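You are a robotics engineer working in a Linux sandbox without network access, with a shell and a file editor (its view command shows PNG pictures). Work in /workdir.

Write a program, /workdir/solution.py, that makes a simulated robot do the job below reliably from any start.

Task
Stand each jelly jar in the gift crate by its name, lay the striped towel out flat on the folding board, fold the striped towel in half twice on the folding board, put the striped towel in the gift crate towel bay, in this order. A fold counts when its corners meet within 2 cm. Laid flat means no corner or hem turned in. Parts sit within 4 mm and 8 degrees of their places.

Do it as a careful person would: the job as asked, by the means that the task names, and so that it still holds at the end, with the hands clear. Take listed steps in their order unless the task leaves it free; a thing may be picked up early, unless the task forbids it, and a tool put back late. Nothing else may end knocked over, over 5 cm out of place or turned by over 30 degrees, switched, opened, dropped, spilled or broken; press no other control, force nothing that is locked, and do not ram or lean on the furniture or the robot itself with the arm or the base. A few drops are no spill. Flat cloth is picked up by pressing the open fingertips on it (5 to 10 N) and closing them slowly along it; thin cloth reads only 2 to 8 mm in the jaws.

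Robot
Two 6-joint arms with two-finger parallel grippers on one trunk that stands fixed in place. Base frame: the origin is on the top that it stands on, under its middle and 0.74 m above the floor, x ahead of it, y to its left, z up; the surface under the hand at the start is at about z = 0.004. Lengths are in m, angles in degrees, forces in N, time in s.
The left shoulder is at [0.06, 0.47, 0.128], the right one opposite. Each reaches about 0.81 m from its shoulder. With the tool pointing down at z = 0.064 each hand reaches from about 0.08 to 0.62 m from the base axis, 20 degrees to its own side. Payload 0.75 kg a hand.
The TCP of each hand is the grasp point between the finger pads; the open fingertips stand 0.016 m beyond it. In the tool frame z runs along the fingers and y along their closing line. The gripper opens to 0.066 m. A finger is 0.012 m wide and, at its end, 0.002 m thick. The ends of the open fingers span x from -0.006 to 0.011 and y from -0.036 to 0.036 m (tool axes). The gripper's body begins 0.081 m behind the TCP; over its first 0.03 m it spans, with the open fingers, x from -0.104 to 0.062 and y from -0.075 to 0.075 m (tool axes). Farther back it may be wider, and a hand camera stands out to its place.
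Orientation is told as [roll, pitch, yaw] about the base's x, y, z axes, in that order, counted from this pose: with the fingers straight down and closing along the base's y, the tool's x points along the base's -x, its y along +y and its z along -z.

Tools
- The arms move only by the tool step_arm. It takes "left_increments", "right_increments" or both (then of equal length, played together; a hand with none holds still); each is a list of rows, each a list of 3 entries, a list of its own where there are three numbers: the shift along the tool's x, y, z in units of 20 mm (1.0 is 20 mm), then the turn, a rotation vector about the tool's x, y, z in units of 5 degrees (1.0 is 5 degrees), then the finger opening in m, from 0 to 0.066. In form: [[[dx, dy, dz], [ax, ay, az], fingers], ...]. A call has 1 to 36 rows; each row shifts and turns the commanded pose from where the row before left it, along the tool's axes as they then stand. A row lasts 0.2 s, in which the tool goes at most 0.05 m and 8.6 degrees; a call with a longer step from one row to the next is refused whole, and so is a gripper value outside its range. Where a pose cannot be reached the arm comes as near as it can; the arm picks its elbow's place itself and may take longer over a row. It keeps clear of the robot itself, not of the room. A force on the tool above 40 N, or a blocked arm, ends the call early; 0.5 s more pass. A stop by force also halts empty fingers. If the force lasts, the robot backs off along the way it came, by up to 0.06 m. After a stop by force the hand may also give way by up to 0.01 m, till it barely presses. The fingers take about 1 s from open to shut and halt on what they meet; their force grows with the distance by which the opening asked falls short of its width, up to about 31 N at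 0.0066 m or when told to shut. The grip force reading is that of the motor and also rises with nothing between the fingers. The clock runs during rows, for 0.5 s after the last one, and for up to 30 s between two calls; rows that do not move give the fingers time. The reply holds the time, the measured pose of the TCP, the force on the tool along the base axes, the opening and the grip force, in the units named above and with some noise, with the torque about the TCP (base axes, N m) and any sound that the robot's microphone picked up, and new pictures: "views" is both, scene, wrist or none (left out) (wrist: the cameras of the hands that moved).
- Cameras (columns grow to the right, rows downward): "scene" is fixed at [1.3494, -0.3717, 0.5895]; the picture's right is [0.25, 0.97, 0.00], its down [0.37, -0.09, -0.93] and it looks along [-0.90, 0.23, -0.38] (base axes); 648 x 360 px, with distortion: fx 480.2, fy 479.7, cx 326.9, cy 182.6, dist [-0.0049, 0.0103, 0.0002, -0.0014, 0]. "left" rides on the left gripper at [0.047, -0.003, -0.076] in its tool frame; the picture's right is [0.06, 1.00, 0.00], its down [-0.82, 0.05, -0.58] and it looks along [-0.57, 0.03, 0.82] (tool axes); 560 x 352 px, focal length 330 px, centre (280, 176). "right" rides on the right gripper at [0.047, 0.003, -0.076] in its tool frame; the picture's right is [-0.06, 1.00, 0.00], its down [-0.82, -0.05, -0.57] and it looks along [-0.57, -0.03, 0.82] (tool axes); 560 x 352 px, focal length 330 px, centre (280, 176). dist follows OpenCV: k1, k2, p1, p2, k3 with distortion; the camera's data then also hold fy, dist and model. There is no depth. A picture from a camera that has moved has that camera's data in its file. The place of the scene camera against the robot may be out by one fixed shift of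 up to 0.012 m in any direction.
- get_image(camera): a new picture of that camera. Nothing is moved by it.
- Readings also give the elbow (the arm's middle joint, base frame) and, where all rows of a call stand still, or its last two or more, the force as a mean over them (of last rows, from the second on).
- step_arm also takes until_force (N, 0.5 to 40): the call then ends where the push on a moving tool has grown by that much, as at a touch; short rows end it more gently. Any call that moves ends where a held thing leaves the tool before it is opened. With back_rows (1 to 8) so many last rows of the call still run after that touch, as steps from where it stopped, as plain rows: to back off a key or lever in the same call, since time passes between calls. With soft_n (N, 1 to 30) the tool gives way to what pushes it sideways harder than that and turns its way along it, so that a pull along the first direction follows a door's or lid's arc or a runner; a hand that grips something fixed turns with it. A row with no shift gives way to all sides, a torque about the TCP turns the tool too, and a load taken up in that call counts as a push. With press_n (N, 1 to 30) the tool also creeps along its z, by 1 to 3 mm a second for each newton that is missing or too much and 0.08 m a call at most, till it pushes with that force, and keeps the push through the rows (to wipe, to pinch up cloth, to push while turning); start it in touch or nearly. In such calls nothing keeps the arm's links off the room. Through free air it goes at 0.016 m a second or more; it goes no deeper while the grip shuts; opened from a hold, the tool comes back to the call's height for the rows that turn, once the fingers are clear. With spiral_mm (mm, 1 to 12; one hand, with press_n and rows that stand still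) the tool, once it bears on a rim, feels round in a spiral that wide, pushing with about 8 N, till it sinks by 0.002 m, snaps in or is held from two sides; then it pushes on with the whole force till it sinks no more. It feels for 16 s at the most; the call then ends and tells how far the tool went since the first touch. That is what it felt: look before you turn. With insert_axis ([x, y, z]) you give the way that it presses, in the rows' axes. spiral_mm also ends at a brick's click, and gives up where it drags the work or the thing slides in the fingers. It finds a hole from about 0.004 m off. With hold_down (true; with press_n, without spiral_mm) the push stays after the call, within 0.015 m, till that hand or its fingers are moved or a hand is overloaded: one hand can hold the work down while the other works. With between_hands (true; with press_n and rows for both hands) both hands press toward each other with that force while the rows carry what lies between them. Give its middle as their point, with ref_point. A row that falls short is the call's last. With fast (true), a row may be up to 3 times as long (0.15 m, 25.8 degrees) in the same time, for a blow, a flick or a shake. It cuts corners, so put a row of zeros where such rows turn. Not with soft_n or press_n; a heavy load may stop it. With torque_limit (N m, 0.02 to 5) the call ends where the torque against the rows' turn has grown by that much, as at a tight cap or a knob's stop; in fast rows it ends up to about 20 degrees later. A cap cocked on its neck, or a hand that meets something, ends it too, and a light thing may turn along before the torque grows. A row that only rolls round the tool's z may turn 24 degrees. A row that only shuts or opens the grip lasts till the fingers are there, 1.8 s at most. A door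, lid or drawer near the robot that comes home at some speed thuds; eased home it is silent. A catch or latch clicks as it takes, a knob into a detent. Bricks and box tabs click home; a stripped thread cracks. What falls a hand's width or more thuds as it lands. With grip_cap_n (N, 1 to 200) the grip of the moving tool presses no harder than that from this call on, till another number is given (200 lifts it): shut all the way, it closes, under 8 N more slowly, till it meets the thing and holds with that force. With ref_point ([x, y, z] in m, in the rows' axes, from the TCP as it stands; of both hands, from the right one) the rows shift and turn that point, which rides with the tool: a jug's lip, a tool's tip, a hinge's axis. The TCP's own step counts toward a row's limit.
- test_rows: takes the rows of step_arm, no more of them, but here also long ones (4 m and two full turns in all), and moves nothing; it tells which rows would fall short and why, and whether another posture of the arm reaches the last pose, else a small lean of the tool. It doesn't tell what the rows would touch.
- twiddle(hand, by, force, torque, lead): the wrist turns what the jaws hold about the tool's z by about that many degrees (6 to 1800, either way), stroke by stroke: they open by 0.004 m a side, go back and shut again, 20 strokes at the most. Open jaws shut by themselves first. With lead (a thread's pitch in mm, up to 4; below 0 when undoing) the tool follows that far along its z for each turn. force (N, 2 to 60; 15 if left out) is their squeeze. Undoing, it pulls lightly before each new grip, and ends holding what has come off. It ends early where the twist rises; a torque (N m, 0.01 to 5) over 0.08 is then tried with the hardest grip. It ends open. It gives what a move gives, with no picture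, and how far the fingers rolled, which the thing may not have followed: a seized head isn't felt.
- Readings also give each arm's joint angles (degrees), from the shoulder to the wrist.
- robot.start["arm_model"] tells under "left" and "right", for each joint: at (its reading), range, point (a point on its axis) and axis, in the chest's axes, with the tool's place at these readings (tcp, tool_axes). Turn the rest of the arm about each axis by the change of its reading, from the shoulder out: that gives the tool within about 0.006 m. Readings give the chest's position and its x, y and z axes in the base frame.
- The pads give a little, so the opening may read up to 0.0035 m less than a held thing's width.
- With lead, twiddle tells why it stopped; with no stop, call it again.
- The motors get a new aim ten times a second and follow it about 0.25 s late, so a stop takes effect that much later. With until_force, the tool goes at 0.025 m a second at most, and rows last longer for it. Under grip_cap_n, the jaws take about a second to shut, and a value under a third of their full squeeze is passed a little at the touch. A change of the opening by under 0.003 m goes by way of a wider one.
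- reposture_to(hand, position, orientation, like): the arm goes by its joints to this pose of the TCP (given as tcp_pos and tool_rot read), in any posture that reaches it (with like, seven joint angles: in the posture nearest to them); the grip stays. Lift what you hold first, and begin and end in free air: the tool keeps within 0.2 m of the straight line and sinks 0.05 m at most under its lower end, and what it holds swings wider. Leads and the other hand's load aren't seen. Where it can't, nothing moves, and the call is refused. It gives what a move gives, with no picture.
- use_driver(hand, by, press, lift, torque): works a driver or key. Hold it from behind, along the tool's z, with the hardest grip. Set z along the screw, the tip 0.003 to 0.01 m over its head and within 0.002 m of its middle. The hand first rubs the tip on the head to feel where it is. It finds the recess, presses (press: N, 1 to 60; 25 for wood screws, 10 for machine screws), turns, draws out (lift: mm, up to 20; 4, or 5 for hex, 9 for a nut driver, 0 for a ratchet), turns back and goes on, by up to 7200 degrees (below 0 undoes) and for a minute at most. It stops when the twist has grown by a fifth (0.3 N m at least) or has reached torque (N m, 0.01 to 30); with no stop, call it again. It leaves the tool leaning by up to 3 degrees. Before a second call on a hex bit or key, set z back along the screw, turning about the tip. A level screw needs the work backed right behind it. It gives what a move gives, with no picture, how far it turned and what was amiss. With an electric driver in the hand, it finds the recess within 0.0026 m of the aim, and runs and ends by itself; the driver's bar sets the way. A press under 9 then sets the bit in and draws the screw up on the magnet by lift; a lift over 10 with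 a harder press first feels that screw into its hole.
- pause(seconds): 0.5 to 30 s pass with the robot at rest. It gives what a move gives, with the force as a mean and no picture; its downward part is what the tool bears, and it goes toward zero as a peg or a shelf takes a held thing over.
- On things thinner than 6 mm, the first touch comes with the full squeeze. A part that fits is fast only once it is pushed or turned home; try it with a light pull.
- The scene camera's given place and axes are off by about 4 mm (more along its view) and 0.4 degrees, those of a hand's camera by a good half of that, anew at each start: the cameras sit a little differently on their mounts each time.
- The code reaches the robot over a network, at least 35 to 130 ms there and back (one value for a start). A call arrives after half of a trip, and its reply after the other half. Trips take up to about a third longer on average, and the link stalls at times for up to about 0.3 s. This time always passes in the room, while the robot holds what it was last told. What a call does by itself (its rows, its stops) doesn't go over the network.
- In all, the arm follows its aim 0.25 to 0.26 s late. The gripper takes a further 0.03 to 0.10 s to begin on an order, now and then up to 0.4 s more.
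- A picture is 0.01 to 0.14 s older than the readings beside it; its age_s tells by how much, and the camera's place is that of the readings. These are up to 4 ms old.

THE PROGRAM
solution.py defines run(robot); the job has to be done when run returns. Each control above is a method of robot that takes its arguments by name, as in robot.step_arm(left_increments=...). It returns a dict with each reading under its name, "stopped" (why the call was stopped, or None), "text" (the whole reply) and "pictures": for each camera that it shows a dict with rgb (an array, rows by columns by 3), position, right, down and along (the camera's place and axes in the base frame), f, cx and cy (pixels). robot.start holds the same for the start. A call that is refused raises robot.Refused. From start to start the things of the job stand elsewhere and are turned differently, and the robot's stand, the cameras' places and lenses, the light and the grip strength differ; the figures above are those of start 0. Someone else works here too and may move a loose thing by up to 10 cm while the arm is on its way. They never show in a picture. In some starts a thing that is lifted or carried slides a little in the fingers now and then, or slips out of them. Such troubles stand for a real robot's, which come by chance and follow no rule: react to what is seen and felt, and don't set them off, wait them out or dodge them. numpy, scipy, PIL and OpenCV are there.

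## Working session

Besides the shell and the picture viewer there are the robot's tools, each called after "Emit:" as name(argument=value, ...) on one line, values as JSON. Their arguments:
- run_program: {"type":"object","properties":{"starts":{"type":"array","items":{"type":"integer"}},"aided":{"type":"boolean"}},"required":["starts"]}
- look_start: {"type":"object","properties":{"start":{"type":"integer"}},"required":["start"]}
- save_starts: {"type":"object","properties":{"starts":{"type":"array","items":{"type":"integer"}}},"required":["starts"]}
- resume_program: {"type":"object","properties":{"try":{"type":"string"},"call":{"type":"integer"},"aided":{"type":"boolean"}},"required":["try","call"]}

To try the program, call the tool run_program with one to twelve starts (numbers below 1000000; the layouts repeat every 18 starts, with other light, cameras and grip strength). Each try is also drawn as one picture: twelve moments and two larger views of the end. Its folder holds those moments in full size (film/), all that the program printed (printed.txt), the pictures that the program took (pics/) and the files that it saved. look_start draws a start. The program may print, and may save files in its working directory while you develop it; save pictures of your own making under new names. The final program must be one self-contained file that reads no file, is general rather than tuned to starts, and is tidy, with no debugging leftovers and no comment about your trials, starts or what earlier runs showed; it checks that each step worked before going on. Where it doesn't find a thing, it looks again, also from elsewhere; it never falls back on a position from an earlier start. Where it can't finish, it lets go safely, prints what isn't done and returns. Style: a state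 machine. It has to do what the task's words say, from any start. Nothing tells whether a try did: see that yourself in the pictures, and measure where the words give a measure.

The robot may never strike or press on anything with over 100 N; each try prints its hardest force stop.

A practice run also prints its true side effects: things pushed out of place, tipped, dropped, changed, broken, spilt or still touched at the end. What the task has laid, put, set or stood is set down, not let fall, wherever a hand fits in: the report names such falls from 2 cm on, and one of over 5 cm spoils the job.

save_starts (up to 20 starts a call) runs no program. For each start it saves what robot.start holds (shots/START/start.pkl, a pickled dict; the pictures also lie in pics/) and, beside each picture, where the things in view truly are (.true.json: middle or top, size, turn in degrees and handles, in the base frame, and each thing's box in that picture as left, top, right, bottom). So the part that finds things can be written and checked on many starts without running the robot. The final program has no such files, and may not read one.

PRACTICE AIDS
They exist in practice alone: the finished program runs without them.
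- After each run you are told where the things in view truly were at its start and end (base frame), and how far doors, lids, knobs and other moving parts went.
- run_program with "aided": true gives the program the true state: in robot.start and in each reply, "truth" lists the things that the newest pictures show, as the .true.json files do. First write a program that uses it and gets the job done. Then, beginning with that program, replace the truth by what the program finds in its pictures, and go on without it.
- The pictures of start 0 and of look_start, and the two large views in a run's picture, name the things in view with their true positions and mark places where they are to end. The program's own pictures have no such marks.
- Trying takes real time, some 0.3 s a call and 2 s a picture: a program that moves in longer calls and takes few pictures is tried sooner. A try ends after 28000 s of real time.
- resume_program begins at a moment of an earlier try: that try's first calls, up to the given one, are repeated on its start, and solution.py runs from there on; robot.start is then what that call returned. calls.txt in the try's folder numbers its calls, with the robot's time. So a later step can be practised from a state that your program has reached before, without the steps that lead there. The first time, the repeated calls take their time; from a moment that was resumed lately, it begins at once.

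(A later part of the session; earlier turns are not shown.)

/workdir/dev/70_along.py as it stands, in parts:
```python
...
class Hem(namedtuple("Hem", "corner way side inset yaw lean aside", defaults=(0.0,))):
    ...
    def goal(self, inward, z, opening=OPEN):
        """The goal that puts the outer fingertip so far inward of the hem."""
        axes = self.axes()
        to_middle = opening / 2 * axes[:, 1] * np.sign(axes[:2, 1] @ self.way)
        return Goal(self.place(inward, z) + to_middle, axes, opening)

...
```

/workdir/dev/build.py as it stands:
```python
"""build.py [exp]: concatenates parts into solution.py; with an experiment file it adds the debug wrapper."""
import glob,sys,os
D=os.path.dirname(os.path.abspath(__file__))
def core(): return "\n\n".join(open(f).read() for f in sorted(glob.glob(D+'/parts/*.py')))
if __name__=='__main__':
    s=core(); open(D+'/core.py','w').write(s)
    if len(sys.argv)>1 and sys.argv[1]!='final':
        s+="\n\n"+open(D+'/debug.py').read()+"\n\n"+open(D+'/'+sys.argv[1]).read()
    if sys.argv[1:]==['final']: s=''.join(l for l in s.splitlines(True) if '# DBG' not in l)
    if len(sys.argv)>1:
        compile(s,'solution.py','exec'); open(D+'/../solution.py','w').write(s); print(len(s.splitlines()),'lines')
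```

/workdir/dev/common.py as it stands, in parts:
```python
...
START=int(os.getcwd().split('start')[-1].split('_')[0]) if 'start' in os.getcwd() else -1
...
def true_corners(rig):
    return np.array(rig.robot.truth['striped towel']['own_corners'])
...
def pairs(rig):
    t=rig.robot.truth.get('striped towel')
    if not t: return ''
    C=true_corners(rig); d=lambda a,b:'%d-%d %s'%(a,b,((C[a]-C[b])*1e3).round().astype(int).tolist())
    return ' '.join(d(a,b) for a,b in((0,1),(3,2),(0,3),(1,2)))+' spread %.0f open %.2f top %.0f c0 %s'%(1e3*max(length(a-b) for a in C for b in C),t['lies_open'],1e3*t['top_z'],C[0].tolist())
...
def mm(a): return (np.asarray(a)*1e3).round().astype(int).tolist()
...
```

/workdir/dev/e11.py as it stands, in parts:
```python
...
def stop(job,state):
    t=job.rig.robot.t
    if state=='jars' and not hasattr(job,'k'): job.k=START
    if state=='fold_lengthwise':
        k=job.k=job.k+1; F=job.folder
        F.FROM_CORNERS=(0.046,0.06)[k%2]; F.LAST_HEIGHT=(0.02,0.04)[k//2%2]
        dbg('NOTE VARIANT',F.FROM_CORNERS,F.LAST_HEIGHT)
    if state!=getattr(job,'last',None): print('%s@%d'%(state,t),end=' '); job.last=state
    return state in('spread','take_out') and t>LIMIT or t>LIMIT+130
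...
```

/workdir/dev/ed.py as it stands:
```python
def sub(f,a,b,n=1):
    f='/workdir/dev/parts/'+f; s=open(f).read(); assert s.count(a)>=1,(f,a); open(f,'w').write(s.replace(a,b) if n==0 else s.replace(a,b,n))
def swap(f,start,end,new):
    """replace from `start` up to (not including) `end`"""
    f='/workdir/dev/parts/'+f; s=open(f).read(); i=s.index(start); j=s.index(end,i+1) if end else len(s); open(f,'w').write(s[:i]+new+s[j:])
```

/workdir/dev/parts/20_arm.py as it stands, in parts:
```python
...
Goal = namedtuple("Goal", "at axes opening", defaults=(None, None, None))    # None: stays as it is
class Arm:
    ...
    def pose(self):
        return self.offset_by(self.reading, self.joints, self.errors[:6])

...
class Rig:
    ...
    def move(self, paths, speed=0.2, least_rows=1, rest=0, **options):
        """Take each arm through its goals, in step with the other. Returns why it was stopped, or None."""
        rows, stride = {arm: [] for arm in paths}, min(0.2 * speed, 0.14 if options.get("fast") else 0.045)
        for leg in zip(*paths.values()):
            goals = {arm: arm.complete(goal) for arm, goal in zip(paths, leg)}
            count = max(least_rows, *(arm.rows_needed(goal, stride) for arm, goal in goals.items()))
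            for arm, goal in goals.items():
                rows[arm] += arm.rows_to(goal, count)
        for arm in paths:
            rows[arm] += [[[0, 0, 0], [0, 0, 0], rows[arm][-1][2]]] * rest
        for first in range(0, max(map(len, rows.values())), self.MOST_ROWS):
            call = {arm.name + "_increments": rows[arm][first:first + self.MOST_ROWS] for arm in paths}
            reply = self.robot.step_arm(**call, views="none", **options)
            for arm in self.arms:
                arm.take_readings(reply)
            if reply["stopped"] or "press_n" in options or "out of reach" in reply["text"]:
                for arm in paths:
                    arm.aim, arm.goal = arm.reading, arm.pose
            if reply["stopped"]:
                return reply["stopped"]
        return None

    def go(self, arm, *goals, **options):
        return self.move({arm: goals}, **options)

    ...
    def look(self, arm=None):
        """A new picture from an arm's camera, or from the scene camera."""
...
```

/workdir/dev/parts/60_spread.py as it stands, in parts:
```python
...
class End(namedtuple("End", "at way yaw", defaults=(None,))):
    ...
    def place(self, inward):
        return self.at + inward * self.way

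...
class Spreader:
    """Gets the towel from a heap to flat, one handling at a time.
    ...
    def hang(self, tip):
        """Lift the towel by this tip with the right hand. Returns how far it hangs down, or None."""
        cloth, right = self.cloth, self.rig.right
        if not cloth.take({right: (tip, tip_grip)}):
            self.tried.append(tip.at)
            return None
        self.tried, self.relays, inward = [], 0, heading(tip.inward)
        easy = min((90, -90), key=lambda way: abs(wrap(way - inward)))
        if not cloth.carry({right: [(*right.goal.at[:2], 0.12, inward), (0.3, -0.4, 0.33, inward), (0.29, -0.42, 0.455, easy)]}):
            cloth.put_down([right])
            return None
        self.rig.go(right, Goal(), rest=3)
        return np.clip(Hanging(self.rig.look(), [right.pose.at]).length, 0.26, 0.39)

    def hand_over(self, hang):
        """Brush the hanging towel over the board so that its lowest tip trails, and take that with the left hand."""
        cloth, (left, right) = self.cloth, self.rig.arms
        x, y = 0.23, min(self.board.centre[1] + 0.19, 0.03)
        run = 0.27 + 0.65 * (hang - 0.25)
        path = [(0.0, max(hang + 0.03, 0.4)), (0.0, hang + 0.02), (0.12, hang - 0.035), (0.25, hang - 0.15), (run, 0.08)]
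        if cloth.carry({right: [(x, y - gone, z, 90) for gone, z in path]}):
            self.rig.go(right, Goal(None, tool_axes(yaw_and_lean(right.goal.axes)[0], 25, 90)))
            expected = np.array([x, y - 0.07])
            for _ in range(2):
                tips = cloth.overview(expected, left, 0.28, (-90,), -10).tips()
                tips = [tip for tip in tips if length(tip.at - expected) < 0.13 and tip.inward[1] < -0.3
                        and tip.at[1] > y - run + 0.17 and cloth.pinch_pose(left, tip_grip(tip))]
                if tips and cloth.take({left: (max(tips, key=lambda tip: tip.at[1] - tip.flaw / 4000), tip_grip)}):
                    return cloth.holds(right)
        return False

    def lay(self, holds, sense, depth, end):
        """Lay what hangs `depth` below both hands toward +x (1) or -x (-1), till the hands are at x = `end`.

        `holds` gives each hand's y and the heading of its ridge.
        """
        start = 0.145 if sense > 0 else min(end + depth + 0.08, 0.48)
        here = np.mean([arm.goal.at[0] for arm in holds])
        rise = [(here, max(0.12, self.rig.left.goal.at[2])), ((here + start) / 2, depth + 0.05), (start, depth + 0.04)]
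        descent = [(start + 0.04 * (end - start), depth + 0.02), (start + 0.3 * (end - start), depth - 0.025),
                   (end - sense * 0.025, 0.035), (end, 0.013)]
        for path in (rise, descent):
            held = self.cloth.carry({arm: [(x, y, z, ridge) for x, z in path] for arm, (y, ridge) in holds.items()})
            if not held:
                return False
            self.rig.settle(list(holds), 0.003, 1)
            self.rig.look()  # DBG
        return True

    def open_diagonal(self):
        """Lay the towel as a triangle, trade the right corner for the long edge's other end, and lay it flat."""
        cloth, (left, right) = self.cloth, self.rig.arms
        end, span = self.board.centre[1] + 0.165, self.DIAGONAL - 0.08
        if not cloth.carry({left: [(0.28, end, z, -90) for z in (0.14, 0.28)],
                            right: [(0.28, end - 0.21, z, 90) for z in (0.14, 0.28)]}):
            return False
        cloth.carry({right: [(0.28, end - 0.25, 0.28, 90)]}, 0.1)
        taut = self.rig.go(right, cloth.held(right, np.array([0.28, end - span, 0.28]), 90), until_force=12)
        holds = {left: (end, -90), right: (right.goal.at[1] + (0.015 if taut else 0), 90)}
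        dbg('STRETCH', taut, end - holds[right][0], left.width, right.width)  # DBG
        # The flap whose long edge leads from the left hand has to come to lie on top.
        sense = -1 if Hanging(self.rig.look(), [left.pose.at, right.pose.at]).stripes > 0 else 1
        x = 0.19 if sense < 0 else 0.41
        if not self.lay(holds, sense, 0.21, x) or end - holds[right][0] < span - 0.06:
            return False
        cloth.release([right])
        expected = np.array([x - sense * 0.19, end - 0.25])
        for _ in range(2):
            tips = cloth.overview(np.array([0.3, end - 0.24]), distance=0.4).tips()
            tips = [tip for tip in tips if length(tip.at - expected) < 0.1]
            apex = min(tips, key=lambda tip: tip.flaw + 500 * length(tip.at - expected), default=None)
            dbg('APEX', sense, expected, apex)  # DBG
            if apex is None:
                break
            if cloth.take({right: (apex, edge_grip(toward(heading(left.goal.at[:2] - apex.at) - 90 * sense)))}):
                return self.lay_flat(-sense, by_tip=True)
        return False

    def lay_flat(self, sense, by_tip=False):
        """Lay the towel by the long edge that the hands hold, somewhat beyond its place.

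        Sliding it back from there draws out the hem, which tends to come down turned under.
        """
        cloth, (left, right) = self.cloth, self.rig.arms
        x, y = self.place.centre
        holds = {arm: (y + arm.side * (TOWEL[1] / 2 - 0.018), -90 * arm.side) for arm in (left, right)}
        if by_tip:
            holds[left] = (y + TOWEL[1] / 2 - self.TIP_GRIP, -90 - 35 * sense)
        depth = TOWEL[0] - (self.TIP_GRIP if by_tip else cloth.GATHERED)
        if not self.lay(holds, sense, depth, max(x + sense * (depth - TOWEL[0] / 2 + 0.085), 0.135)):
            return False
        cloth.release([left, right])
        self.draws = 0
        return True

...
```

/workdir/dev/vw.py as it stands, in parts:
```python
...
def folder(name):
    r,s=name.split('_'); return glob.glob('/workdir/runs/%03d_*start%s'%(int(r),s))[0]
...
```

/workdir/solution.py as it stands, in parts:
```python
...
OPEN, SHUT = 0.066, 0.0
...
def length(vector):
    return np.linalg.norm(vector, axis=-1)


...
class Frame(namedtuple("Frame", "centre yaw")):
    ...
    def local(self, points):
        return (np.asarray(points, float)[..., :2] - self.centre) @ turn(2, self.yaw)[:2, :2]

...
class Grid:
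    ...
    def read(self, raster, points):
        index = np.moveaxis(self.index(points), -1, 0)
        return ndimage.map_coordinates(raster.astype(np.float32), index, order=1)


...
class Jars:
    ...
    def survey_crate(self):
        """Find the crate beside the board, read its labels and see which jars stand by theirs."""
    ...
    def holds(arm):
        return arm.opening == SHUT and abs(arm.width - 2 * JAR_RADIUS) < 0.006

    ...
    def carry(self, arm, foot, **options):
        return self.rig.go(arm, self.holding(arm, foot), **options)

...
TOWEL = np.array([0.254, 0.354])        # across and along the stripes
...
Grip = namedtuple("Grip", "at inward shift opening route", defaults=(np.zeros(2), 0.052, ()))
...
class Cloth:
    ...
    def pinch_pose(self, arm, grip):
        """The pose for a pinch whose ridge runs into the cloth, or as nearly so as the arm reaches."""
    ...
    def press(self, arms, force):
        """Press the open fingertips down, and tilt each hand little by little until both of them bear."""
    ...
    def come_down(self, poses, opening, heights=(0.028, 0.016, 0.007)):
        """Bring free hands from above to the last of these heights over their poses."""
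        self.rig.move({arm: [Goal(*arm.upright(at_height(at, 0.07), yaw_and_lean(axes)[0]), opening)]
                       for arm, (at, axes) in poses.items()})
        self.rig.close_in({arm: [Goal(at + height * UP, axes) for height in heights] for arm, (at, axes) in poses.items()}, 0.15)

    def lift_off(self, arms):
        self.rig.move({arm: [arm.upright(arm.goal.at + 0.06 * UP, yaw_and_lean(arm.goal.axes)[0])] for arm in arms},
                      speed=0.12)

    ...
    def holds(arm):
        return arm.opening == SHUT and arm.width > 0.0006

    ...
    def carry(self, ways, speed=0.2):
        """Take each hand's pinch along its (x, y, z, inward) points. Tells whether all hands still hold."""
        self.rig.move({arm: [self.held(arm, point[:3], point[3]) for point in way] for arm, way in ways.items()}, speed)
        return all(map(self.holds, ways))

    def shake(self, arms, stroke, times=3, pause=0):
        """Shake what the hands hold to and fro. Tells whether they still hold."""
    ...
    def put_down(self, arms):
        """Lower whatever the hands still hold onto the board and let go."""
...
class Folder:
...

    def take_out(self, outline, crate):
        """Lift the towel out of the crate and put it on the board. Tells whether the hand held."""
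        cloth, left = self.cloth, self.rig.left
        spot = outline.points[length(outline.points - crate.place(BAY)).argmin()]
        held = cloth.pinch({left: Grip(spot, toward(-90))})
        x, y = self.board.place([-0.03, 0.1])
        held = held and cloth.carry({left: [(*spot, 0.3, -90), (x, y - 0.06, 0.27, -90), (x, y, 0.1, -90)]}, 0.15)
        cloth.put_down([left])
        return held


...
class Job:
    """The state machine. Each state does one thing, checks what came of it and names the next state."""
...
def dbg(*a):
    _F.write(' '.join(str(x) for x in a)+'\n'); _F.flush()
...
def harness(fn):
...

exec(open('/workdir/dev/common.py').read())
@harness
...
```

Emit:
run_program(starts=[8], aided=true)

```text
start 8: the program ran to its end; ended at 40 s after 12 calls; force stops 0; side effects: none; picture: runs/074_start8/film.png
truly, at the start (base frame, m): cherry jelly jar middle [0.014, 0.234, 0.032], turned -66.0 degrees; peach jelly jar middle [0.077, 0.089, 0.032], turned -103.0 degrees; grape jelly jar middle [0.157, 0.259, 0.032], turned 92.0 degrees; mint jelly jar middle [-0.001, 0.126, 0.032], turned -129.0 degrees; striped towel middle [0.361, -0.423, 0.02], its own corners [[0.265, -0.479, 0.013], [0.282, -0.412, 0.006], [0.388, -0.308, 0.005], [0.32, -0.461, 0.047]], 22% lying open; folding board top [0.31, -0.145, 0.004], turned 90.0 degrees; gift crate towel bay top [0.345, 0.192, 0.006], turned 90.0 degrees; gift crate middle [0.345, 0.24, 0.021], turned 90.0 degrees
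truly, at the end (base frame, m): cherry jelly jar middle [0.014, 0.234, 0.032], turned -66.0 degrees; peach jelly jar middle [0.077, 0.089, 0.032], turned -103.0 degrees; grape jelly jar middle [0.157, 0.259, 0.032], turned 92.0 degrees; mint jelly jar middle [-0.001, 0.126, 0.032], turned -129.0 degrees; striped towel middle [0.361, -0.423, 0.02], its own corners [[0.265, -0.479, 0.013], [0.282, -0.412, 0.006], [0.388, -0.308, 0.005], [0.32, -0.461, 0.047]], 22% lying open; folding board top [0.31, -0.145, 0.004], turned 90.0 degrees; gift crate towel bay top [0.345, 0.192, 0.006], turned 90.0 degrees; gift crate middle [0.345, 0.24, 0.021], turned 90.0 degrees
(0, 0, 0.08) 0 9.9 None [-5, -3, 1]
(0, 0, 0.13) 0 14.0 None [-3, -5, -7]
(0, 0, 0.13) 1 19.4 None [-2, -5, -1]
(0, 0.13, 0) 0 22.9 None [-2, -5, 1]
(0.13, 0, 0) 0 25.5 None [-4, 0, 3]
(0, 0, 0.13) 0 32.5 None [-4, -3, -2] [-2, 2, -2]
(0.13, 0, 0) 0 35.8 None [-7, 0, -1] [3, 5, 4]
(0.13, 0, 0) 1 40.4 None [-2, -2, -1] [0, 3, -1]
```

```bash
cd /workdir/dev; cut -c1-320 ../runs/074_start8/dbg.txt | tail -11; grep -c "out of reach" ../runs/069*/dbg.txt; grep -h "out of reach" ../runs/069*/dbg.txt | cut -c1-330 | head
```

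```text
#3 t7 run<run<<module>  R8 [0.2832, -0.424, 0.4536] [-15.5, -3.9, 90.3] F[-5.5, 1.4, -11.8] w0.066 
#4 t10 shake<run<run {'fast': True} R11 [0.2789, -0.4244, 0.4555] [-23.4, -5.8, 91.2] F[-4.7, 1.9, -12.2] w0.066 
#5 t14 shake<run<run {'fast': True} R10 [0.2792, -0.4266, 0.4473] [-29.3, -6.8, 91.7] F[-3.6, -3.2, -9.9] w0.066 
#6 t19 shake<run<run {'fast': True} R16 [0.2803, -0.4271, 0.453] [-29.3, -6.8, 92.0] F[-4.7, -0.3, -10.9] w0.066 
#7 t23 shake<run<run {'fast': True} R11 [0.2835, -0.4254, 0.4567] [-16.1, 0.2, 89.8] F[-1.7, -2.6, -1.3] w0.066 
#8 t26 shake<run<run {'fast': True} R10 [0.281, -0.4219, 0.4578] [-16.9, -5.8, 90.7] F[-5.5, 1.9, -12.2] w0.066 
#9 t28 run<run<<module>  L10 [0.2767, 0.0227, 0.297] [3.5, -6.8, -89.9] F[-6.4, 13.4, -8.5] w0.066 R10 [0.2803, -0.3242, 0.2989] [-0.8, -0.8, 90.1] F[1.3, 0.2, 4.6] w0.066 
#10 t32 shake<run<run {'fast': True} L11 [0.2758, 0.0276, 0.2931] [10.3, -19.3, -91.8] F[-5.2, 9.8, -7.8] w0.066 R11 [0.2763, -0.3226, 0.2939] [0.0, -0.3, 90.1] F[-7.1, -2.8, -7.3] w0.066 
#11 t36 shake<run<run {'fast': True} L10 [0.2805, 0.0284, 0.2996] [9.0, -13.6, -90.6] F[-5.4, 14.7, -8.8] w0.066 R10 [0.273, -0.3196, 0.2952] [0.3, -0.3, 90.1] F[-7.2, -3.4, -6.5] w0.066 
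#12 t40 shake<run<run {'fast': True} L16 [0.2774, 0.0268, 0.2941] [9.0, -13.4, -90.6] F[-5.5, 13.0, -8.6] w0.066 R16 [0.2779, -0.3218, 0.2949] [0.3, -0.3, 90.0] F[-6.8, -4.2, -6.7] w0.066 
real time 38
../runs/069_start0/dbg.txt:2
../runs/069_start10/dbg.txt:1
../runs/069_start12/dbg.txt:0
../runs/069_start13/dbg.txt:1
../runs/069_start14/dbg.txt:1
../runs/069_start2/dbg.txt:0
../runs/069_start3/dbg.txt:1
../runs/069_start4/dbg.txt:0
../runs/069_start6/dbg.txt:1
../runs/069_start7/dbg.txt:3
../runs/069_start8/dbg.txt:1
../runs/069_start9/dbg.txt:2
#162 t180 pick<move_one<jars {'until_force': 14} L5 [0.1551, 0.3631, 0.0778] [-2.3, 1.7, -22.8] F[1.1, -1.8, 4.6] w0.0622  left hand out of reach, approached as far as the arm can: row 3 (row 3: the arm would meet the robot's body; short by 0.004 m and 0.0 degrees)
#163 t181 settle<pick<move_one  L1 [0.1548, 0.3634, 0.0774] [-2.3, 1.8, -22.8] F[2.2, -1.9, 3.6] w0.0622  left hand out of reach, approached as far as the arm can: row 1 (row 1: the arm would meet the robot's body; short by 0.016 m and 1.0 degrees)
#475 t713 back_out<fold_across<fold_across  R4 [0.2402, 0.0153, 0.0494] [-26.6, -3.0, 4.2] F[-1.9, -9.4, 1.8] w0.0283  right hand out of reach, approached as far as the arm can: row 4 (row 4: joint 2, 5 at its end (1 is at the shoulder); short by 0.012 m and 0.0 degrees) stops so far: 1, the hardest at 40 N
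#516 t682 free_hands<run<run  L2 [0.4669, -0.0034, 0.1177] [14.0, -0.4, -128.2] F[-1.8, 1.8, -1.3] w0.0496  left hand out of reach, approached as far as the arm can: row 2 (row 2: the arm is stretched; short by 0.008 m and 0.0 degrees)
#260 t372 back_out<fold_across<fold_across  R4 [0.246, 0.002, 0.0485] [-28.3, 2.2, 1.2] F[0.3, -3.3, -0.3] w0.028  right hand out of reach, approached as far as the arm can: row 4 (row 4: joint 2, 5 at its end (1 is at the shoulder); short by 0.007 m and 0.0 degrees)
#364 t527 back_out<fold_across<fold_across  R4 [0.2549, -0.0073, 0.0547] [-30.4, -0.8, -1.2] F[-3.8, -11.3, 0.5] w0.0276  right hand out of reach, approached as far as the arm can: row 3 (row 3: joint 5 at its end (1 is at the shoulder); short by 0.007 m and 0.0 degrees)
#209 t279 release<lay_flat<open_diagonal  L7 [0.1361, -0.0583, 0.0217] [3.2, -1.4, -55.5] F[0.0, -1.2, 0.0] w0.0497 R7 [0.12, -0.3402, 0.0284] [-0.7, -0.1, 83.6] F[-5.6, 0.3, 0.4] w0.0504 stopped in row 6 (right hand): the arm was blocked (hand on the robot's body); the commanded pose is now the measured one right hand out of re
#187 t248 pinch<take<hang  R2 [0.4146, 0.0624, 0.0505] [0.8, -17.0, 91.3] F[-10.0, -12.2, 8.4] w0.0021  right hand out of reach, approached as far as the arm can: row 2 (row 2: the arm is stretched; short by 0.006 m and 1.0 degrees) stops so far: 1, the hardest at 40 N
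#267 t378 release<lay_flat<handle  L7 [0.4666, 0.0225, 0.0239] [2.1, -1.0, -92.2] F[5.3, -6.4, 1.1] w0.0499 R7 [0.4757, -0.293, 0.0303] [-0.8, -1.9, 89.2] F[-10.1, -3.5, 0.8] w0.0502  left hand out of reach, approached as far as the arm can: row 5 (row 5: joint 2 at its end (1 is at the shoulder); short by 0.006 m and 0.0 degree
#344 t504 back_out<fold_across<fold_across  R4 [0.2558, 0.0078, 0.0516] [-24.4, 1.8, -0.8] F[-7.2, -22.3, 0.9] w0.0278  right hand out of reach, approached as far as the arm can: row 3 (row 3: joint 2, 5 at its end (1 is at the shoulder); short by 0.004 m and 0.0 degrees) stops so far: 2, the hardest at 40 N
```

```bash
cd /workdir/dev; python - <<'E'
from ed import *
sub('20_arm.py',''' or "out of reach" in reply["text"]:''',''' or "fast" in options and "out of reach" in reply["text"]:''')
sub('60_spread.py','''        self.rig.go(right, Goal(), rest=3)
''','''        if not self.loosen([right], 'corner'):
            cloth.put_down([right])
            return None
''')
sub('60_spread.py','''    def hand_over(self, hang):''','''    def loosen(self, arms, kind):
        return self.cloth.shake(arms, (0.13, 0, 0))

    def hand_over(self, hang):''')
sub('60_spread.py','''        # The flap whose long edge''','''        cloth.carry({right: [(0.28, holds[right][0] + 0.03, 0.28, 90)]})
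        if not self.loosen([left, right], 'diagonal') or not cloth.carry({arm: [(0.28, y, 0.28, way)] for arm, (y, way) in holds.items()}):
            return False
        # The flap whose long edge''')
sub('60_spread.py','''        if not self.lay(holds, sense, depth, max(x + sense * (depth - TOWEL[0] / 2 + 0.085), 0.135)):
''','''        here = np.mean([arm.goal.at[0] for arm in holds])
        rise = [(here, 0.12), (0.28, depth + 0.08)]
        if not (cloth.carry({arm: [(x, y, z, ridge) for x, z in rise] for arm, (y, ridge) in holds.items()})
                and self.loosen([left, right], 'edge')
                and self.lay(holds, sense, depth, max(x + sense * (depth - TOWEL[0] / 2 + 0.085), 0.16))):
''')
E
cat > e12.py <<'E'
exec(open('/workdir/dev/common.py').read())
SCENES=False
LIMIT=520
def jars(job):
    if job.jar_work.crate is None: job.jar_work.survey_crate()
    job.jar_work.survey_crate=lambda:None
    return 'spread'
Job.jars=jars
def state_of(rig,arms):
    rig.look(); C=true_corners(rig); z=np.mean([a.pose.at[2] for a in arms])
    return str(mm(z-C[:,2])).replace(' ','')
N=[START]
def loosen(S,arms,kind):
    rig=S.rig; rig.move({a:[Goal()] for a in arms},rest=2); N[0]+=kind=='corner'
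    out=[state_of(rig,arms)]; C=true_corners(rig)
    held=['%d:%d'%(length(C-a.pose.at).argmin(),1e3*length(C-a.pose.at).min()) for a in arms]
    V=[('x',(0.13,0,0),3,0),('z',(0,0,0.08),3,0),('X',(0.13,0,0),2,1)]
    for name,stroke,times,pause in [V[(N[0]+i)%3] for i in range(3 if kind!='edge' else 2)]:
        t=rig.robot.t; ok=S.cloth.shake(arms,stroke,times,pause); out+=[name+'%.1f'%(rig.robot.t-t),state_of(rig,arms)]
        if not ok: break
    dbg('SHAKE',kind,'p%d'%len(rig.robot.views),*held,*out,'' if ok else 'LOST')
    return ok
Spreader.loosen=loosen
PV=[(0.135,0.04),(0.159,0.04),(0.159,0.056),(0.135,0.046),(0.15,0.036)]
def trial(job,span,opening):
    rig,cloth,box=job.rig,job.cloth,job.box; arms=rig.arms
    grips={arm:Grip(box.frame.place([0,arm.side*span]),-arm.side*box.along,opening=opening) for arm in arms}
    poses={a:cloth.pinch_pose(a,g) for a,g in grips.items()}
    if not all(poses.values()): return
    C0=true_corners(rig); cloth.come_down(poses,opening); cloth.press(arms,13)
    rig.move({a:[Goal(a.goal.at,None,SHUT)] for a in arms},least_rows=8,rest=2,press_n=13)
    for a in arms: rig.look(a)
    C=true_corners(rig); l=box.frame.local(C0); d=-(box.frame.local(C)-l)[:,0]*np.sign(l[:,0]); o=np.lexsort((l[:,0],-np.sign(l[:,1])))
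    dbg('PINCH',span,opening,'p%d'%len(rig.robot.views),'drawn',mm(d[o]),'w',[a.width for a in arms],'off',[mm(box.frame.local(a.pose.at)[0]) for a in arms])
    rig.move({a:[Goal(opening=opening+0.004)] for a in arms},least_rows=8,rest=1,press_n=7)
    cloth.lift_off(arms)
_fl=Job.fold_lengthwise
def fold_lengthwise(job):
    job.k=getattr(job,'k',-1)+1; span,opening=PV[(job.k+START)%5]
    if job.k%4<3 and job.rig.robot.t<LIMIT-60:
        trial(job,span,opening); job.likely=job.box.frame.centre; return 'spread'
    job.folder.SPAN,job.folder.RIDGE_OPENING=span,opening; dbg('NOTE VARIANT',span,opening)
    return _fl(job)
Job.fold_lengthwise=fold_lengthwise
def stop(job,state):
    t=job.rig.robot.t
    if state!=getattr(job,'last',None): print('%s@%d'%(state[:8],t),end=' '); job.last=state
    return state in('spread','take_out') and t>LIMIT or t>LIMIT+130
Job.stop=stop
_check=Job.check
def check(job):
    r=_check(job); print('[%s %s]'%(r,pairs(job.rig).split('spread')[-1][:3]),end=' ')
    return 'take_out' if job.rig.robot.t<LIMIT-110 else 'done'
Job.check=check
run=harness(run)
E
python build.py e12.py; python -m pyflakes ../solution.py 2>/dev/null | grep -v "undefined name '\(mm\|note\|tip\|pairs\|st\|START\|true_corners\)'" | head
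```

```text
1983 lines
```

Emit:
run_program(starts=[0,1,3,4,5,8,10,12,13,15,16,17], aided=true)

```text
start 0: the program ran to its end; ended at 603 s after 364 calls; force stops 0; side effects: none; picture: runs/075_start0/film.png
truly, at the start (base frame, m): cherry jelly jar middle [0.158, 0.366, 0.032], turned 126.0 degrees; peach jelly jar middle [0.076, 0.221, 0.032], turned 45.0 degrees; grape jelly jar middle [0.002, 0.319, 0.032], turned 115.0 degrees; mint jelly jar middle [0.161, 0.205, 0.032], turned 68.0 degrees; striped towel middle [0.313, -0.366, 0.02], its own corners [[0.209, -0.391, 0.017], [0.257, -0.363, 0.001], [0.318, -0.275, 0.009], [0.277, -0.421, 0.001]], 23% lying open; folding board top [0.31, -0.095, 0.004], turned 90.0 degrees; gift crate towel bay top [0.345, 0.242, 0.006], turned 90.0 degrees; gift crate middle [0.345, 0.29, 0.021], turned 90.0 degrees
truly, at the end (base frame, m): cherry jelly jar middle [0.158, 0.366, 0.032], turned 126.0 degrees; peach jelly jar middle [0.076, 0.221, 0.032], turned 45.0 degrees; grape jelly jar middle [0.002, 0.319, 0.032], turned 115.0 degrees; mint jelly jar middle [0.161, 0.205, 0.032], turned 68.0 degrees; striped towel middle [0.389, -0.082, 0.008], its own corners [[0.284, 0.039, 0.005], [0.462, 0.052, 0.005], [0.48, -0.256, 0.002], [0.256, -0.247, 0.005]], 74% lying open; folding board top [0.31, -0.095, 0.004], turned 90.0 degrees; gift crate towel bay top [0.345, 0.242, 0.006], turned 90.0 degrees; gift crate middle [0.345, 0.29, 0.021], turned 90.0 degrees
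survey@0 jars@22 spread@33

start 1: the program ran to its end; ended at 614 s after 359 calls; force stops 0; side effects: none; picture: runs/075_start1/film.png
truly, at the start (base frame, m): cherry jelly jar middle [0.156, 0.361, 0.032], turned -122.0 degrees; peach jelly jar middle [0.065, 0.113, 0.032], turned 1.0 degrees; grape jelly jar middle [0.068, 0.33, 0.032], turned -34.0 degrees; mint jelly jar middle [0.078, 0.176, 0.032], turned 83.0 degrees; striped towel middle [0.429, -0.373, 0.018], its own corners [[0.314, -0.39, 0.015], [0.369, -0.368, 0.001], [0.492, -0.298, 0.001], [0.475, -0.414, 0.045]], 26% lying open; folding board top [0.31, -0.095, 0.004], turned 90.0 degrees; gift crate towel bay top [0.345, 0.242, 0.006], turned 90.0 degrees; gift crate middle [0.345, 0.29, 0.021], turned 90.0 degrees
truly, at the end (base frame, m): cherry jelly jar middle [0.156, 0.361, 0.032], turned -122.0 degrees; peach jelly jar middle [0.065, 0.113, 0.032], turned 1.0 degrees; grape jelly jar middle [0.068, 0.33, 0.032], turned -34.0 degrees; mint jelly jar middle [0.078, 0.176, 0.032], turned 83.0 degrees; striped towel middle [0.345, 0.254, 0.017], its own corners [[0.275, 0.313, 0.01], [0.279, 0.309, 0.032], [0.28, 0.303, 0.007], [0.279, 0.305, 0.01]], 24% lying open; folding board top [0.31, -0.095, 0.004], turned 90.0 degrees; gift crate towel bay top [0.345, 0.242, 0.006], turned 90.0 degrees; gift crate middle [0.345, 0.29, 0.021], turned 90.0 degrees
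survey@0 jars@22 spread@32 fold_len@354 spread@378 fold_len@386 spread@411 fold_len@464 check_st@508 fold_acr@517 check_st@529 fold_acr@534 stow@563 check@605 [jars  26]

start 3: the program ran to its end; ended at 619 s after 368 calls; force stops 0; side effects: none; picture: runs/075_start3/film.png
truly, at the start (base frame, m): cherry jelly jar middle [0.149, 0.227, 0.032], turned 176.0 degrees; peach jelly jar middle [0.031, 0.119, 0.032], turned 179.0 degrees; grape jelly jar middle [0.039, 0.273, 0.032], turned 152.0 degrees; mint jelly jar middle [0.108, 0.044, 0.032], turned -102.0 degrees; striped towel middle [0.331, -0.417, 0.018], its own corners [[0.224, -0.436, 0.021], [0.273, -0.385, 0.001], [0.388, -0.351, 0.001], [0.367, -0.468, 0.042]], 26% lying open; folding board top [0.31, -0.145, 0.004], turned 90.0 degrees; gift crate towel bay top [0.345, 0.192, 0.006], turned 90.0 degrees; gift crate middle [0.345, 0.24, 0.021], turned 90.0 degrees
truly, at the end (base frame, m): cherry jelly jar middle [0.149, 0.227, 0.032], turned 176.0 degrees; peach jelly jar middle [0.031, 0.119, 0.032], turned 179.0 degrees; grape jelly jar middle [0.039, 0.273, 0.032], turned 152.0 degrees; mint jelly jar middle [0.079, 0.061, 0.032], turned -101.0 degrees; striped towel middle [0.371, 0.16, 0.022], its own corners [[0.292, 0.255, 0.02], [0.284, 0.255, 0.014], [0.431, 0.054, 0.005], [0.436, 0.051, 0.005]], 31% lying open; folding board top [0.31, -0.145, 0.004], turned 90.0 degrees; gift crate towel bay top [0.345, 0.192, 0.006], turned 90.0 degrees; gift crate middle [0.345, 0.24, 0.021], turned 90.0 degrees
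survey@0 jars@22 spread@33 fold_len@309 spread@333 fold_len@342 spread@362 fold_len@371 spread@393 fold_len@443 check_st@486 fold_acr@494 check_st@506 fold_acr@511 stow@538 check@611 [take_out  25]

start 4: the program ran to its end; ended at 529 s after 315 calls; force stops 0; side effects: none; picture: runs/075_start4/film.png
truly, at the start (base frame, m): cherry jelly jar middle [0.167, 0.317, 0.032], turned 14.0 degrees; peach jelly jar middle [0.077, 0.075, 0.032], turned 22.0 degrees; grape jelly jar middle [0.284, 0.449, 0.032], turned -174.0 degrees; mint jelly jar middle [0.152, 0.177, 0.032], turned -70.0 degrees; striped towel middle [0.357, -0.492, 0.019], its own corners [[0.241, -0.507, 0.004], [0.3, -0.461, 0.001], [0.442, -0.417, 0.001], [0.325, -0.533, 0.007]], 24% lying open; folding board top [0.31, -0.145, 0.004], turned 90.0 degrees; gift crate towel bay top [0.345, 0.192, 0.006], turned 90.0 degrees; gift crate middle [0.345, 0.24, 0.021], turned 90.0 degrees
truly, at the end (base frame, m): cherry jelly jar middle [0.167, 0.317, 0.032], turned 14.0 degrees; peach jelly jar middle [0.077, 0.075, 0.032], turned 22.0 degrees; grape jelly jar middle [0.284, 0.449, 0.032], turned -174.0 degrees; mint jelly jar middle [0.152, 0.177, 0.032], turned -70.0 degrees; striped towel middle [0.294, -0.132, 0.006], its own corners [[0.415, 0.051, 0.007], [0.164, 0.036, 0.005], [0.17, -0.311, 0.01], [0.42, -0.302, 0.006]], 99% lying open; folding board top [0.31, -0.145, 0.004], turned 90.0 degrees; gift crate towel bay top [0.345, 0.192, 0.006], turned 90.0 degrees; gift crate middle [0.345, 0.24, 0.021], turned 90.0 degrees
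survey@0 jars@23 spread@33

start 5: the program ran to its end; ended at 536 s after 314 calls; force stops 0; side effects: none; picture: runs/075_start5/film.png
truly, at the start (base frame, m): cherry jelly jar middle [0.167, 0.081, 0.032], turned -29.0 degrees; peach jelly jar middle [0.063, -0.129, 0.032], turned -46.0 degrees; grape jelly jar middle [0.127, 0.276, 0.032], turned 72.0 degrees; mint jelly jar middle [0.085, 0.074, 0.032], turned 36.0 degrees; striped towel middle [0.307, -0.465, 0.023], its own corners [[0.215, -0.511, 0.003], [0.257, -0.456, 0.003], [0.384, -0.395, 0.007], [0.27, -0.48, 0.046]], 21% lying open; folding board top [0.31, -0.195, 0.004], turned 90.0 degrees; gift crate towel bay top [0.345, 0.142, 0.006], turned 90.0 degrees; gift crate middle [0.345, 0.19, 0.021], turned 90.0 degrees
truly, at the end (base frame, m): cherry jelly jar middle [0.167, 0.081, 0.032], turned -29.0 degrees; peach jelly jar middle [0.063, -0.129, 0.032], turned -46.0 degrees; grape jelly jar middle [0.127, 0.276, 0.032], turned 72.0 degrees; mint jelly jar middle [0.085, 0.074, 0.032], turned 36.0 degrees; striped towel middle [0.287, -0.184, 0.006], its own corners [[0.165, -0.367, 0.005], [0.416, -0.354, 0.005], [0.406, -0.001, 0.005], [0.171, -0.031, 0.005]], 97% lying open; folding board top [0.31, -0.195, 0.004], turned 90.0 degrees; gift crate towel bay top [0.345, 0.142, 0.006], turned 90.0 degrees; gift crate middle [0.345, 0.19, 0.021], turned 90.0 degrees
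survey@0 jars@23 spread@33 fold_len@372 spread@395 fold_len@406 spread@432

start 8: the program ran to its end; ended at 552 s after 325 calls; force stops 1, the hardest at 40 N; side effects: none; picture: runs/075_start8/film.png
truly, at the start (base frame, m): cherry jelly jar middle [0.014, 0.234, 0.032], turned -66.0 degrees; peach jelly jar middle [0.077, 0.089, 0.032], turned -103.0 degrees; grape jelly jar middle [0.157, 0.259, 0.032], turned 92.0 degrees; mint jelly jar middle [-0.001, 0.126, 0.032], turned -129.0 degrees; striped towel middle [0.361, -0.423, 0.02], its own corners [[0.265, -0.479, 0.013], [0.282, -0.412, 0.006], [0.388, -0.308, 0.005], [0.32, -0.461, 0.047]], 22% lying open; folding board top [0.31, -0.145, 0.004], turned 90.0 degrees; gift crate towel bay top [0.345, 0.192, 0.006], turned 90.0 degrees; gift crate middle [0.345, 0.24, 0.021], turned 90.0 degrees
truly, at the end (base frame, m): cherry jelly jar middle [0.014, 0.234, 0.032], turned -66.0 degrees; peach jelly jar middle [0.077, 0.089, 0.032], turned -103.0 degrees; grape jelly jar middle [0.157, 0.259, 0.032], turned 92.0 degrees; mint jelly jar middle [-0.001, 0.126, 0.032], turned -129.0 degrees; striped towel middle [0.371, -0.149, 0.008], its own corners [[0.268, -0.336, 0.012], [0.47, -0.296, 0.005], [0.486, 0.031, 0.023], [0.259, 0.016, 0.005]], 87% lying open; folding board top [0.31, -0.145, 0.004], turned 90.0 degrees; gift crate towel bay top [0.345, 0.192, 0.006], turned 90.0 degrees; gift crate middle [0.345, 0.24, 0.021], turned 90.0 degrees
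survey@0 jars@23 spread@33

start 10: the program ran to its end; ended at 584 s after 350 calls; force stops 0; side effects: none; picture: runs/075_start10/film.png
truly, at the start (base frame, m): cherry jelly jar middle [-0.005, 0.184, 0.032], turned 110.0 degrees; peach jelly jar middle [0.067, 0.079, 0.032], turned -6.0 degrees; grape jelly jar middle [0.142, 0.261, 0.032], turned -78.0 degrees; mint jelly jar middle [0.136, 0.155, 0.032], turned -167.0 degrees; striped towel middle [0.373, -0.465, 0.02], its own corners [[0.278, -0.529, 0.017], [0.306, -0.462, 0.001], [0.388, -0.368, 0.001], [0.352, -0.523, 0.032]], 25% lying open; folding board top [0.31, -0.145, 0.004], turned 90.0 degrees; gift crate towel bay top [0.345, 0.192, 0.006], turned 90.0 degrees; gift crate middle [0.345, 0.24, 0.021], turned 90.0 degrees
truly, at the end (base frame, m): cherry jelly jar middle [-0.005, 0.184, 0.032], turned 110.0 degrees; peach jelly jar middle [0.067, 0.079, 0.032], turned -6.0 degrees; grape jelly jar middle [0.142, 0.261, 0.032], turned -78.0 degrees; mint jelly jar middle [0.136, 0.155, 0.032], turned -167.0 degrees; striped towel middle [0.249, -0.159, 0.009], its own corners [[0.352, -0.349, 0.009], [0.145, -0.308, 0.005], [0.131, 0.012, 0.007], [0.385, 0.006, 0.005]], 87% lying open; folding board top [0.31, -0.145, 0.004], turned 90.0 degrees; gift crate middle [0.345, 0.24, 0.021], turned 90.0 degrees
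survey@0 jars@22 spread@32

start 12: the program ran to its end; ended at 594 s after 365 calls; force stops 0; side effects: none; picture: runs/075_start12/film.png
truly, at the start (base frame, m): cherry jelly jar middle [-0.005, 0.258, 0.032], turned 72.0 degrees; peach jelly jar middle [0.08, 0.143, 0.032], turned -74.0 degrees; grape jelly jar middle [0.248, 0.533, 0.032], turned -174.0 degrees; mint jelly jar middle [0.142, 0.256, 0.032], turned 111.0 degrees; striped towel middle [0.352, -0.379, 0.019], its own corners [[0.297, -0.479, 0.011], [0.288, -0.414, 0.001], [0.342, -0.29, 0.001], [0.341, -0.42, 0.012]], 24% lying open; folding board top [0.31, -0.045, 0.004], turned 90.0 degrees; gift crate towel bay top [0.345, 0.292, 0.006], turned 90.0 degrees; gift crate middle [0.345, 0.34, 0.021], turned 90.0 degrees
truly, at the end (base frame, m): cherry jelly jar middle [-0.005, 0.258, 0.032], turned 72.0 degrees; peach jelly jar middle [0.08, 0.143, 0.032], turned -74.0 degrees; grape jelly jar middle [0.248, 0.533, 0.032], turned -174.0 degrees; mint jelly jar middle [0.142, 0.256, 0.032], turned 111.0 degrees; striped towel middle [0.374, -0.054, 0.007], its own corners [[0.507, 0.107, 0.01], [0.263, 0.114, 0.009], [0.262, -0.241, 0.013], [0.497, -0.2, 0.001]], 84% lying open; folding board top [0.31, -0.045, 0.004], turned 90.0 degrees; gift crate towel bay top [0.345, 0.292, 0.006], turned 90.0 degrees; gift crate middle [0.345, 0.34, 0.021], turned 90.0 degrees
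survey@0 jars@22 spread@33

start 13: the program ran to its end; ended at 538 s after 321 calls; force stops 0; side effects: none; picture: runs/075_start13/film.png
truly, at the start (base frame, m): cherry jelly jar middle [0.115, 0.282, 0.032], turned -61.0 degrees; peach jelly jar middle [0.088, 0.086, 0.032], turned -48.0 degrees; grape jelly jar middle [0.006, 0.294, 0.032], turned -96.0 degrees; mint jelly jar middle [0.001, 0.177, 0.032], turned 33.0 degrees; striped towel middle [0.38, -0.492, 0.019], its own corners [[0.273, -0.545, 0.001], [0.286, -0.478, 0.009], [0.435, -0.397, 0.001], [0.359, -0.513, 0.022]], 25% lying open; folding board top [0.31, -0.145, 0.004], turned 90.0 degrees; gift crate towel bay top [0.345, 0.192, 0.006], turned 90.0 degrees; gift crate middle [0.345, 0.24, 0.021], turned 90.0 degrees
truly, at the end (base frame, m): cherry jelly jar middle [0.115, 0.282, 0.032], turned -61.0 degrees; peach jelly jar middle [0.088, 0.086, 0.032], turned -48.0 degrees; grape jelly jar middle [0.006, 0.294, 0.032], turned -96.0 degrees; mint jelly jar middle [0.001, 0.177, 0.032], turned 33.0 degrees; striped towel middle [0.214, -0.127, 0.006], its own corners [[0.344, -0.302, 0.005], [0.125, -0.307, 0.001], [0.126, 0.051, 0.001], [0.331, 0.045, 0.005]], 88% lying open; folding board top [0.31, -0.145, 0.004], turned 90.0 degrees; gift crate middle [0.345, 0.24, 0.021], turned 90.0 degrees
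survey@0 jars@22 spread@32

start 15: the program ran to its end; ended at 445 s after 263 calls; force stops 1, the hardest at 40 N; side effects: none; picture: runs/075_start15/film.png
truly, at the start (base frame, m): cherry jelly jar middle [0.073, 0.222, 0.032], turned -98.0 degrees; peach jelly jar middle [0.086, -0.037, 0.032], turned -89.0 degrees; grape jelly jar middle [0.119, 0.332, 0.032], turned 108.0 degrees; mint jelly jar middle [0.154, 0.205, 0.032], turned 141.0 degrees; striped towel middle [0.34, -0.46, 0.02], its own corners [[0.25, -0.527, 0.021], [0.27, -0.45, 0.001], [0.37, -0.381, 0.001], [0.334, -0.473, 0.034]], 24% lying open; folding board top [0.31, -0.145, 0.004], turned 90.0 degrees; gift crate towel bay top [0.345, 0.192, 0.006], turned 90.0 degrees; gift crate middle [0.345, 0.24, 0.021], turned 90.0 degrees
truly, at the end (base frame, m): cherry jelly jar middle [0.073, 0.222, 0.032], turned -98.0 degrees; peach jelly jar middle [0.086, -0.037, 0.032], turned -88.0 degrees; grape jelly jar middle [0.119, 0.332, 0.032], turned 108.0 degrees; mint jelly jar middle [0.154, 0.205, 0.032], turned 141.0 degrees; striped towel middle [0.361, 0.199, 0.016], its own corners [[0.306, 0.243, 0.021], [0.29, 0.247, 0.018], [0.275, 0.226, 0.03], [0.274, 0.229, 0.035]], 24% lying open; folding board top [0.31, -0.145, 0.004], turned 90.0 degrees; gift crate towel bay top [0.345, 0.192, 0.006], turned 90.0 degrees; gift crate middle [0.345, 0.24, 0.021], turned 90.0 degrees
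survey@0 jars@22 spread@33 fold_len@199 spread@222 fold_len@231 spread@253 fold_len@262 spread@290 fold_len@298 check_st@343 fold_acr@352 check_st@364 fold_acr@369 stow@397 check@436 [jars  38]

start 16: the program ran to its end; ended at 646 s after 378 calls; force stops 0; side effects: none; picture: runs/075_start16/film.png
truly, at the start (base frame, m): cherry jelly jar middle [0.069, 0.186, 0.032], turned 132.0 degrees; peach jelly jar middle [0.082, -0.059, 0.032], turned -18.0 degrees; grape jelly jar middle [0.032, 0.338, 0.032], turned -109.0 degrees; mint jelly jar middle [0.151, 0.23, 0.032], turned 87.0 degrees; striped towel middle [0.327, -0.432, 0.019], its own corners [[0.222, -0.465, 0.012], [0.274, -0.431, 0.001], [0.376, -0.351, 0.001], [0.318, -0.467, 0.03]], 22% lying open; folding board top [0.31, -0.145, 0.004], turned 90.0 degrees; gift crate towel bay top [0.345, 0.192, 0.006], turned 90.0 degrees; gift crate middle [0.345, 0.24, 0.021], turned 90.0 degrees
truly, at the end (base frame, m): cherry jelly jar middle [0.069, 0.186, 0.032], turned 132.0 degrees; peach jelly jar middle [0.082, -0.059, 0.032], turned -18.0 degrees; grape jelly jar middle [0.032, 0.338, 0.032], turned -109.0 degrees; mint jelly jar middle [0.151, 0.23, 0.032], turned 87.0 degrees; striped towel middle [0.356, 0.207, 0.015], its own corners [[0.279, 0.246, 0.022], [0.279, 0.256, 0.031], [0.28, 0.249, 0.032], [0.28, 0.25, 0.034]], 25% lying open; folding board top [0.31, -0.145, 0.004], turned 90.0 degrees; gift crate towel bay top [0.345, 0.192, 0.006], turned 90.0 degrees; gift crate middle [0.345, 0.24, 0.021], turned 90.0 degrees
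survey@0 jars@22 spread@32 fold_len@307 spread@338 fold_len@347 spread@374 fold_len@427 spread@454 fold_len@506 check_st@542 fold_acr@551 check_st@563 fold_acr@567 stow@595 check@637 [jars  13]

start 17: the program ran to its end; ended at 643 s after 393 calls; force stops 0; side effects: none; picture: runs/075_start17/film.png
truly, at the start (base frame, m): cherry jelly jar middle [0.081, 0.219, 0.032], turned 71.0 degrees; peach jelly jar middle [0.098, 0.082, 0.032], turned 0.0 degrees; grape jelly jar middle [0.153, 0.246, 0.032], turned 1.0 degrees; mint jelly jar middle [0.161, 0.162, 0.032], turned 84.0 degrees; striped towel middle [0.325, -0.464, 0.018], its own corners [[0.236, -0.493, 0.004], [0.265, -0.468, 0.001], [0.371, -0.397, 0.006], [0.338, -0.509, 0.033]], 27% lying open; folding board top [0.31, -0.195, 0.004], turned 90.0 degrees; gift crate towel bay top [0.345, 0.142, 0.006], turned 90.0 degrees; gift crate middle [0.345, 0.19, 0.021], turned 90.0 degrees
truly, at the end (base frame, m): cherry jelly jar middle [0.081, 0.219, 0.032], turned 71.0 degrees; peach jelly jar middle [0.098, 0.082, 0.032], turned 0.0 degrees; grape jelly jar middle [0.153, 0.246, 0.032], turned 1.0 degrees; mint jelly jar middle [0.161, 0.162, 0.032], turned 84.0 degrees; striped towel middle [0.247, -0.221, 0.007], its own corners [[0.361, -0.404, 0.016], [0.14, -0.354, 0.012], [0.144, -0.036, 0.008], [0.351, -0.058, 0.025]], 87% lying open; folding board top [0.31, -0.195, 0.004], turned 90.0 degrees; gift crate towel bay top [0.345, 0.142, 0.006], turned 90.0 degrees; gift crate middle [0.345, 0.19, 0.021], turned 90.0 degrees
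survey@0 jars@23 spread@34
```

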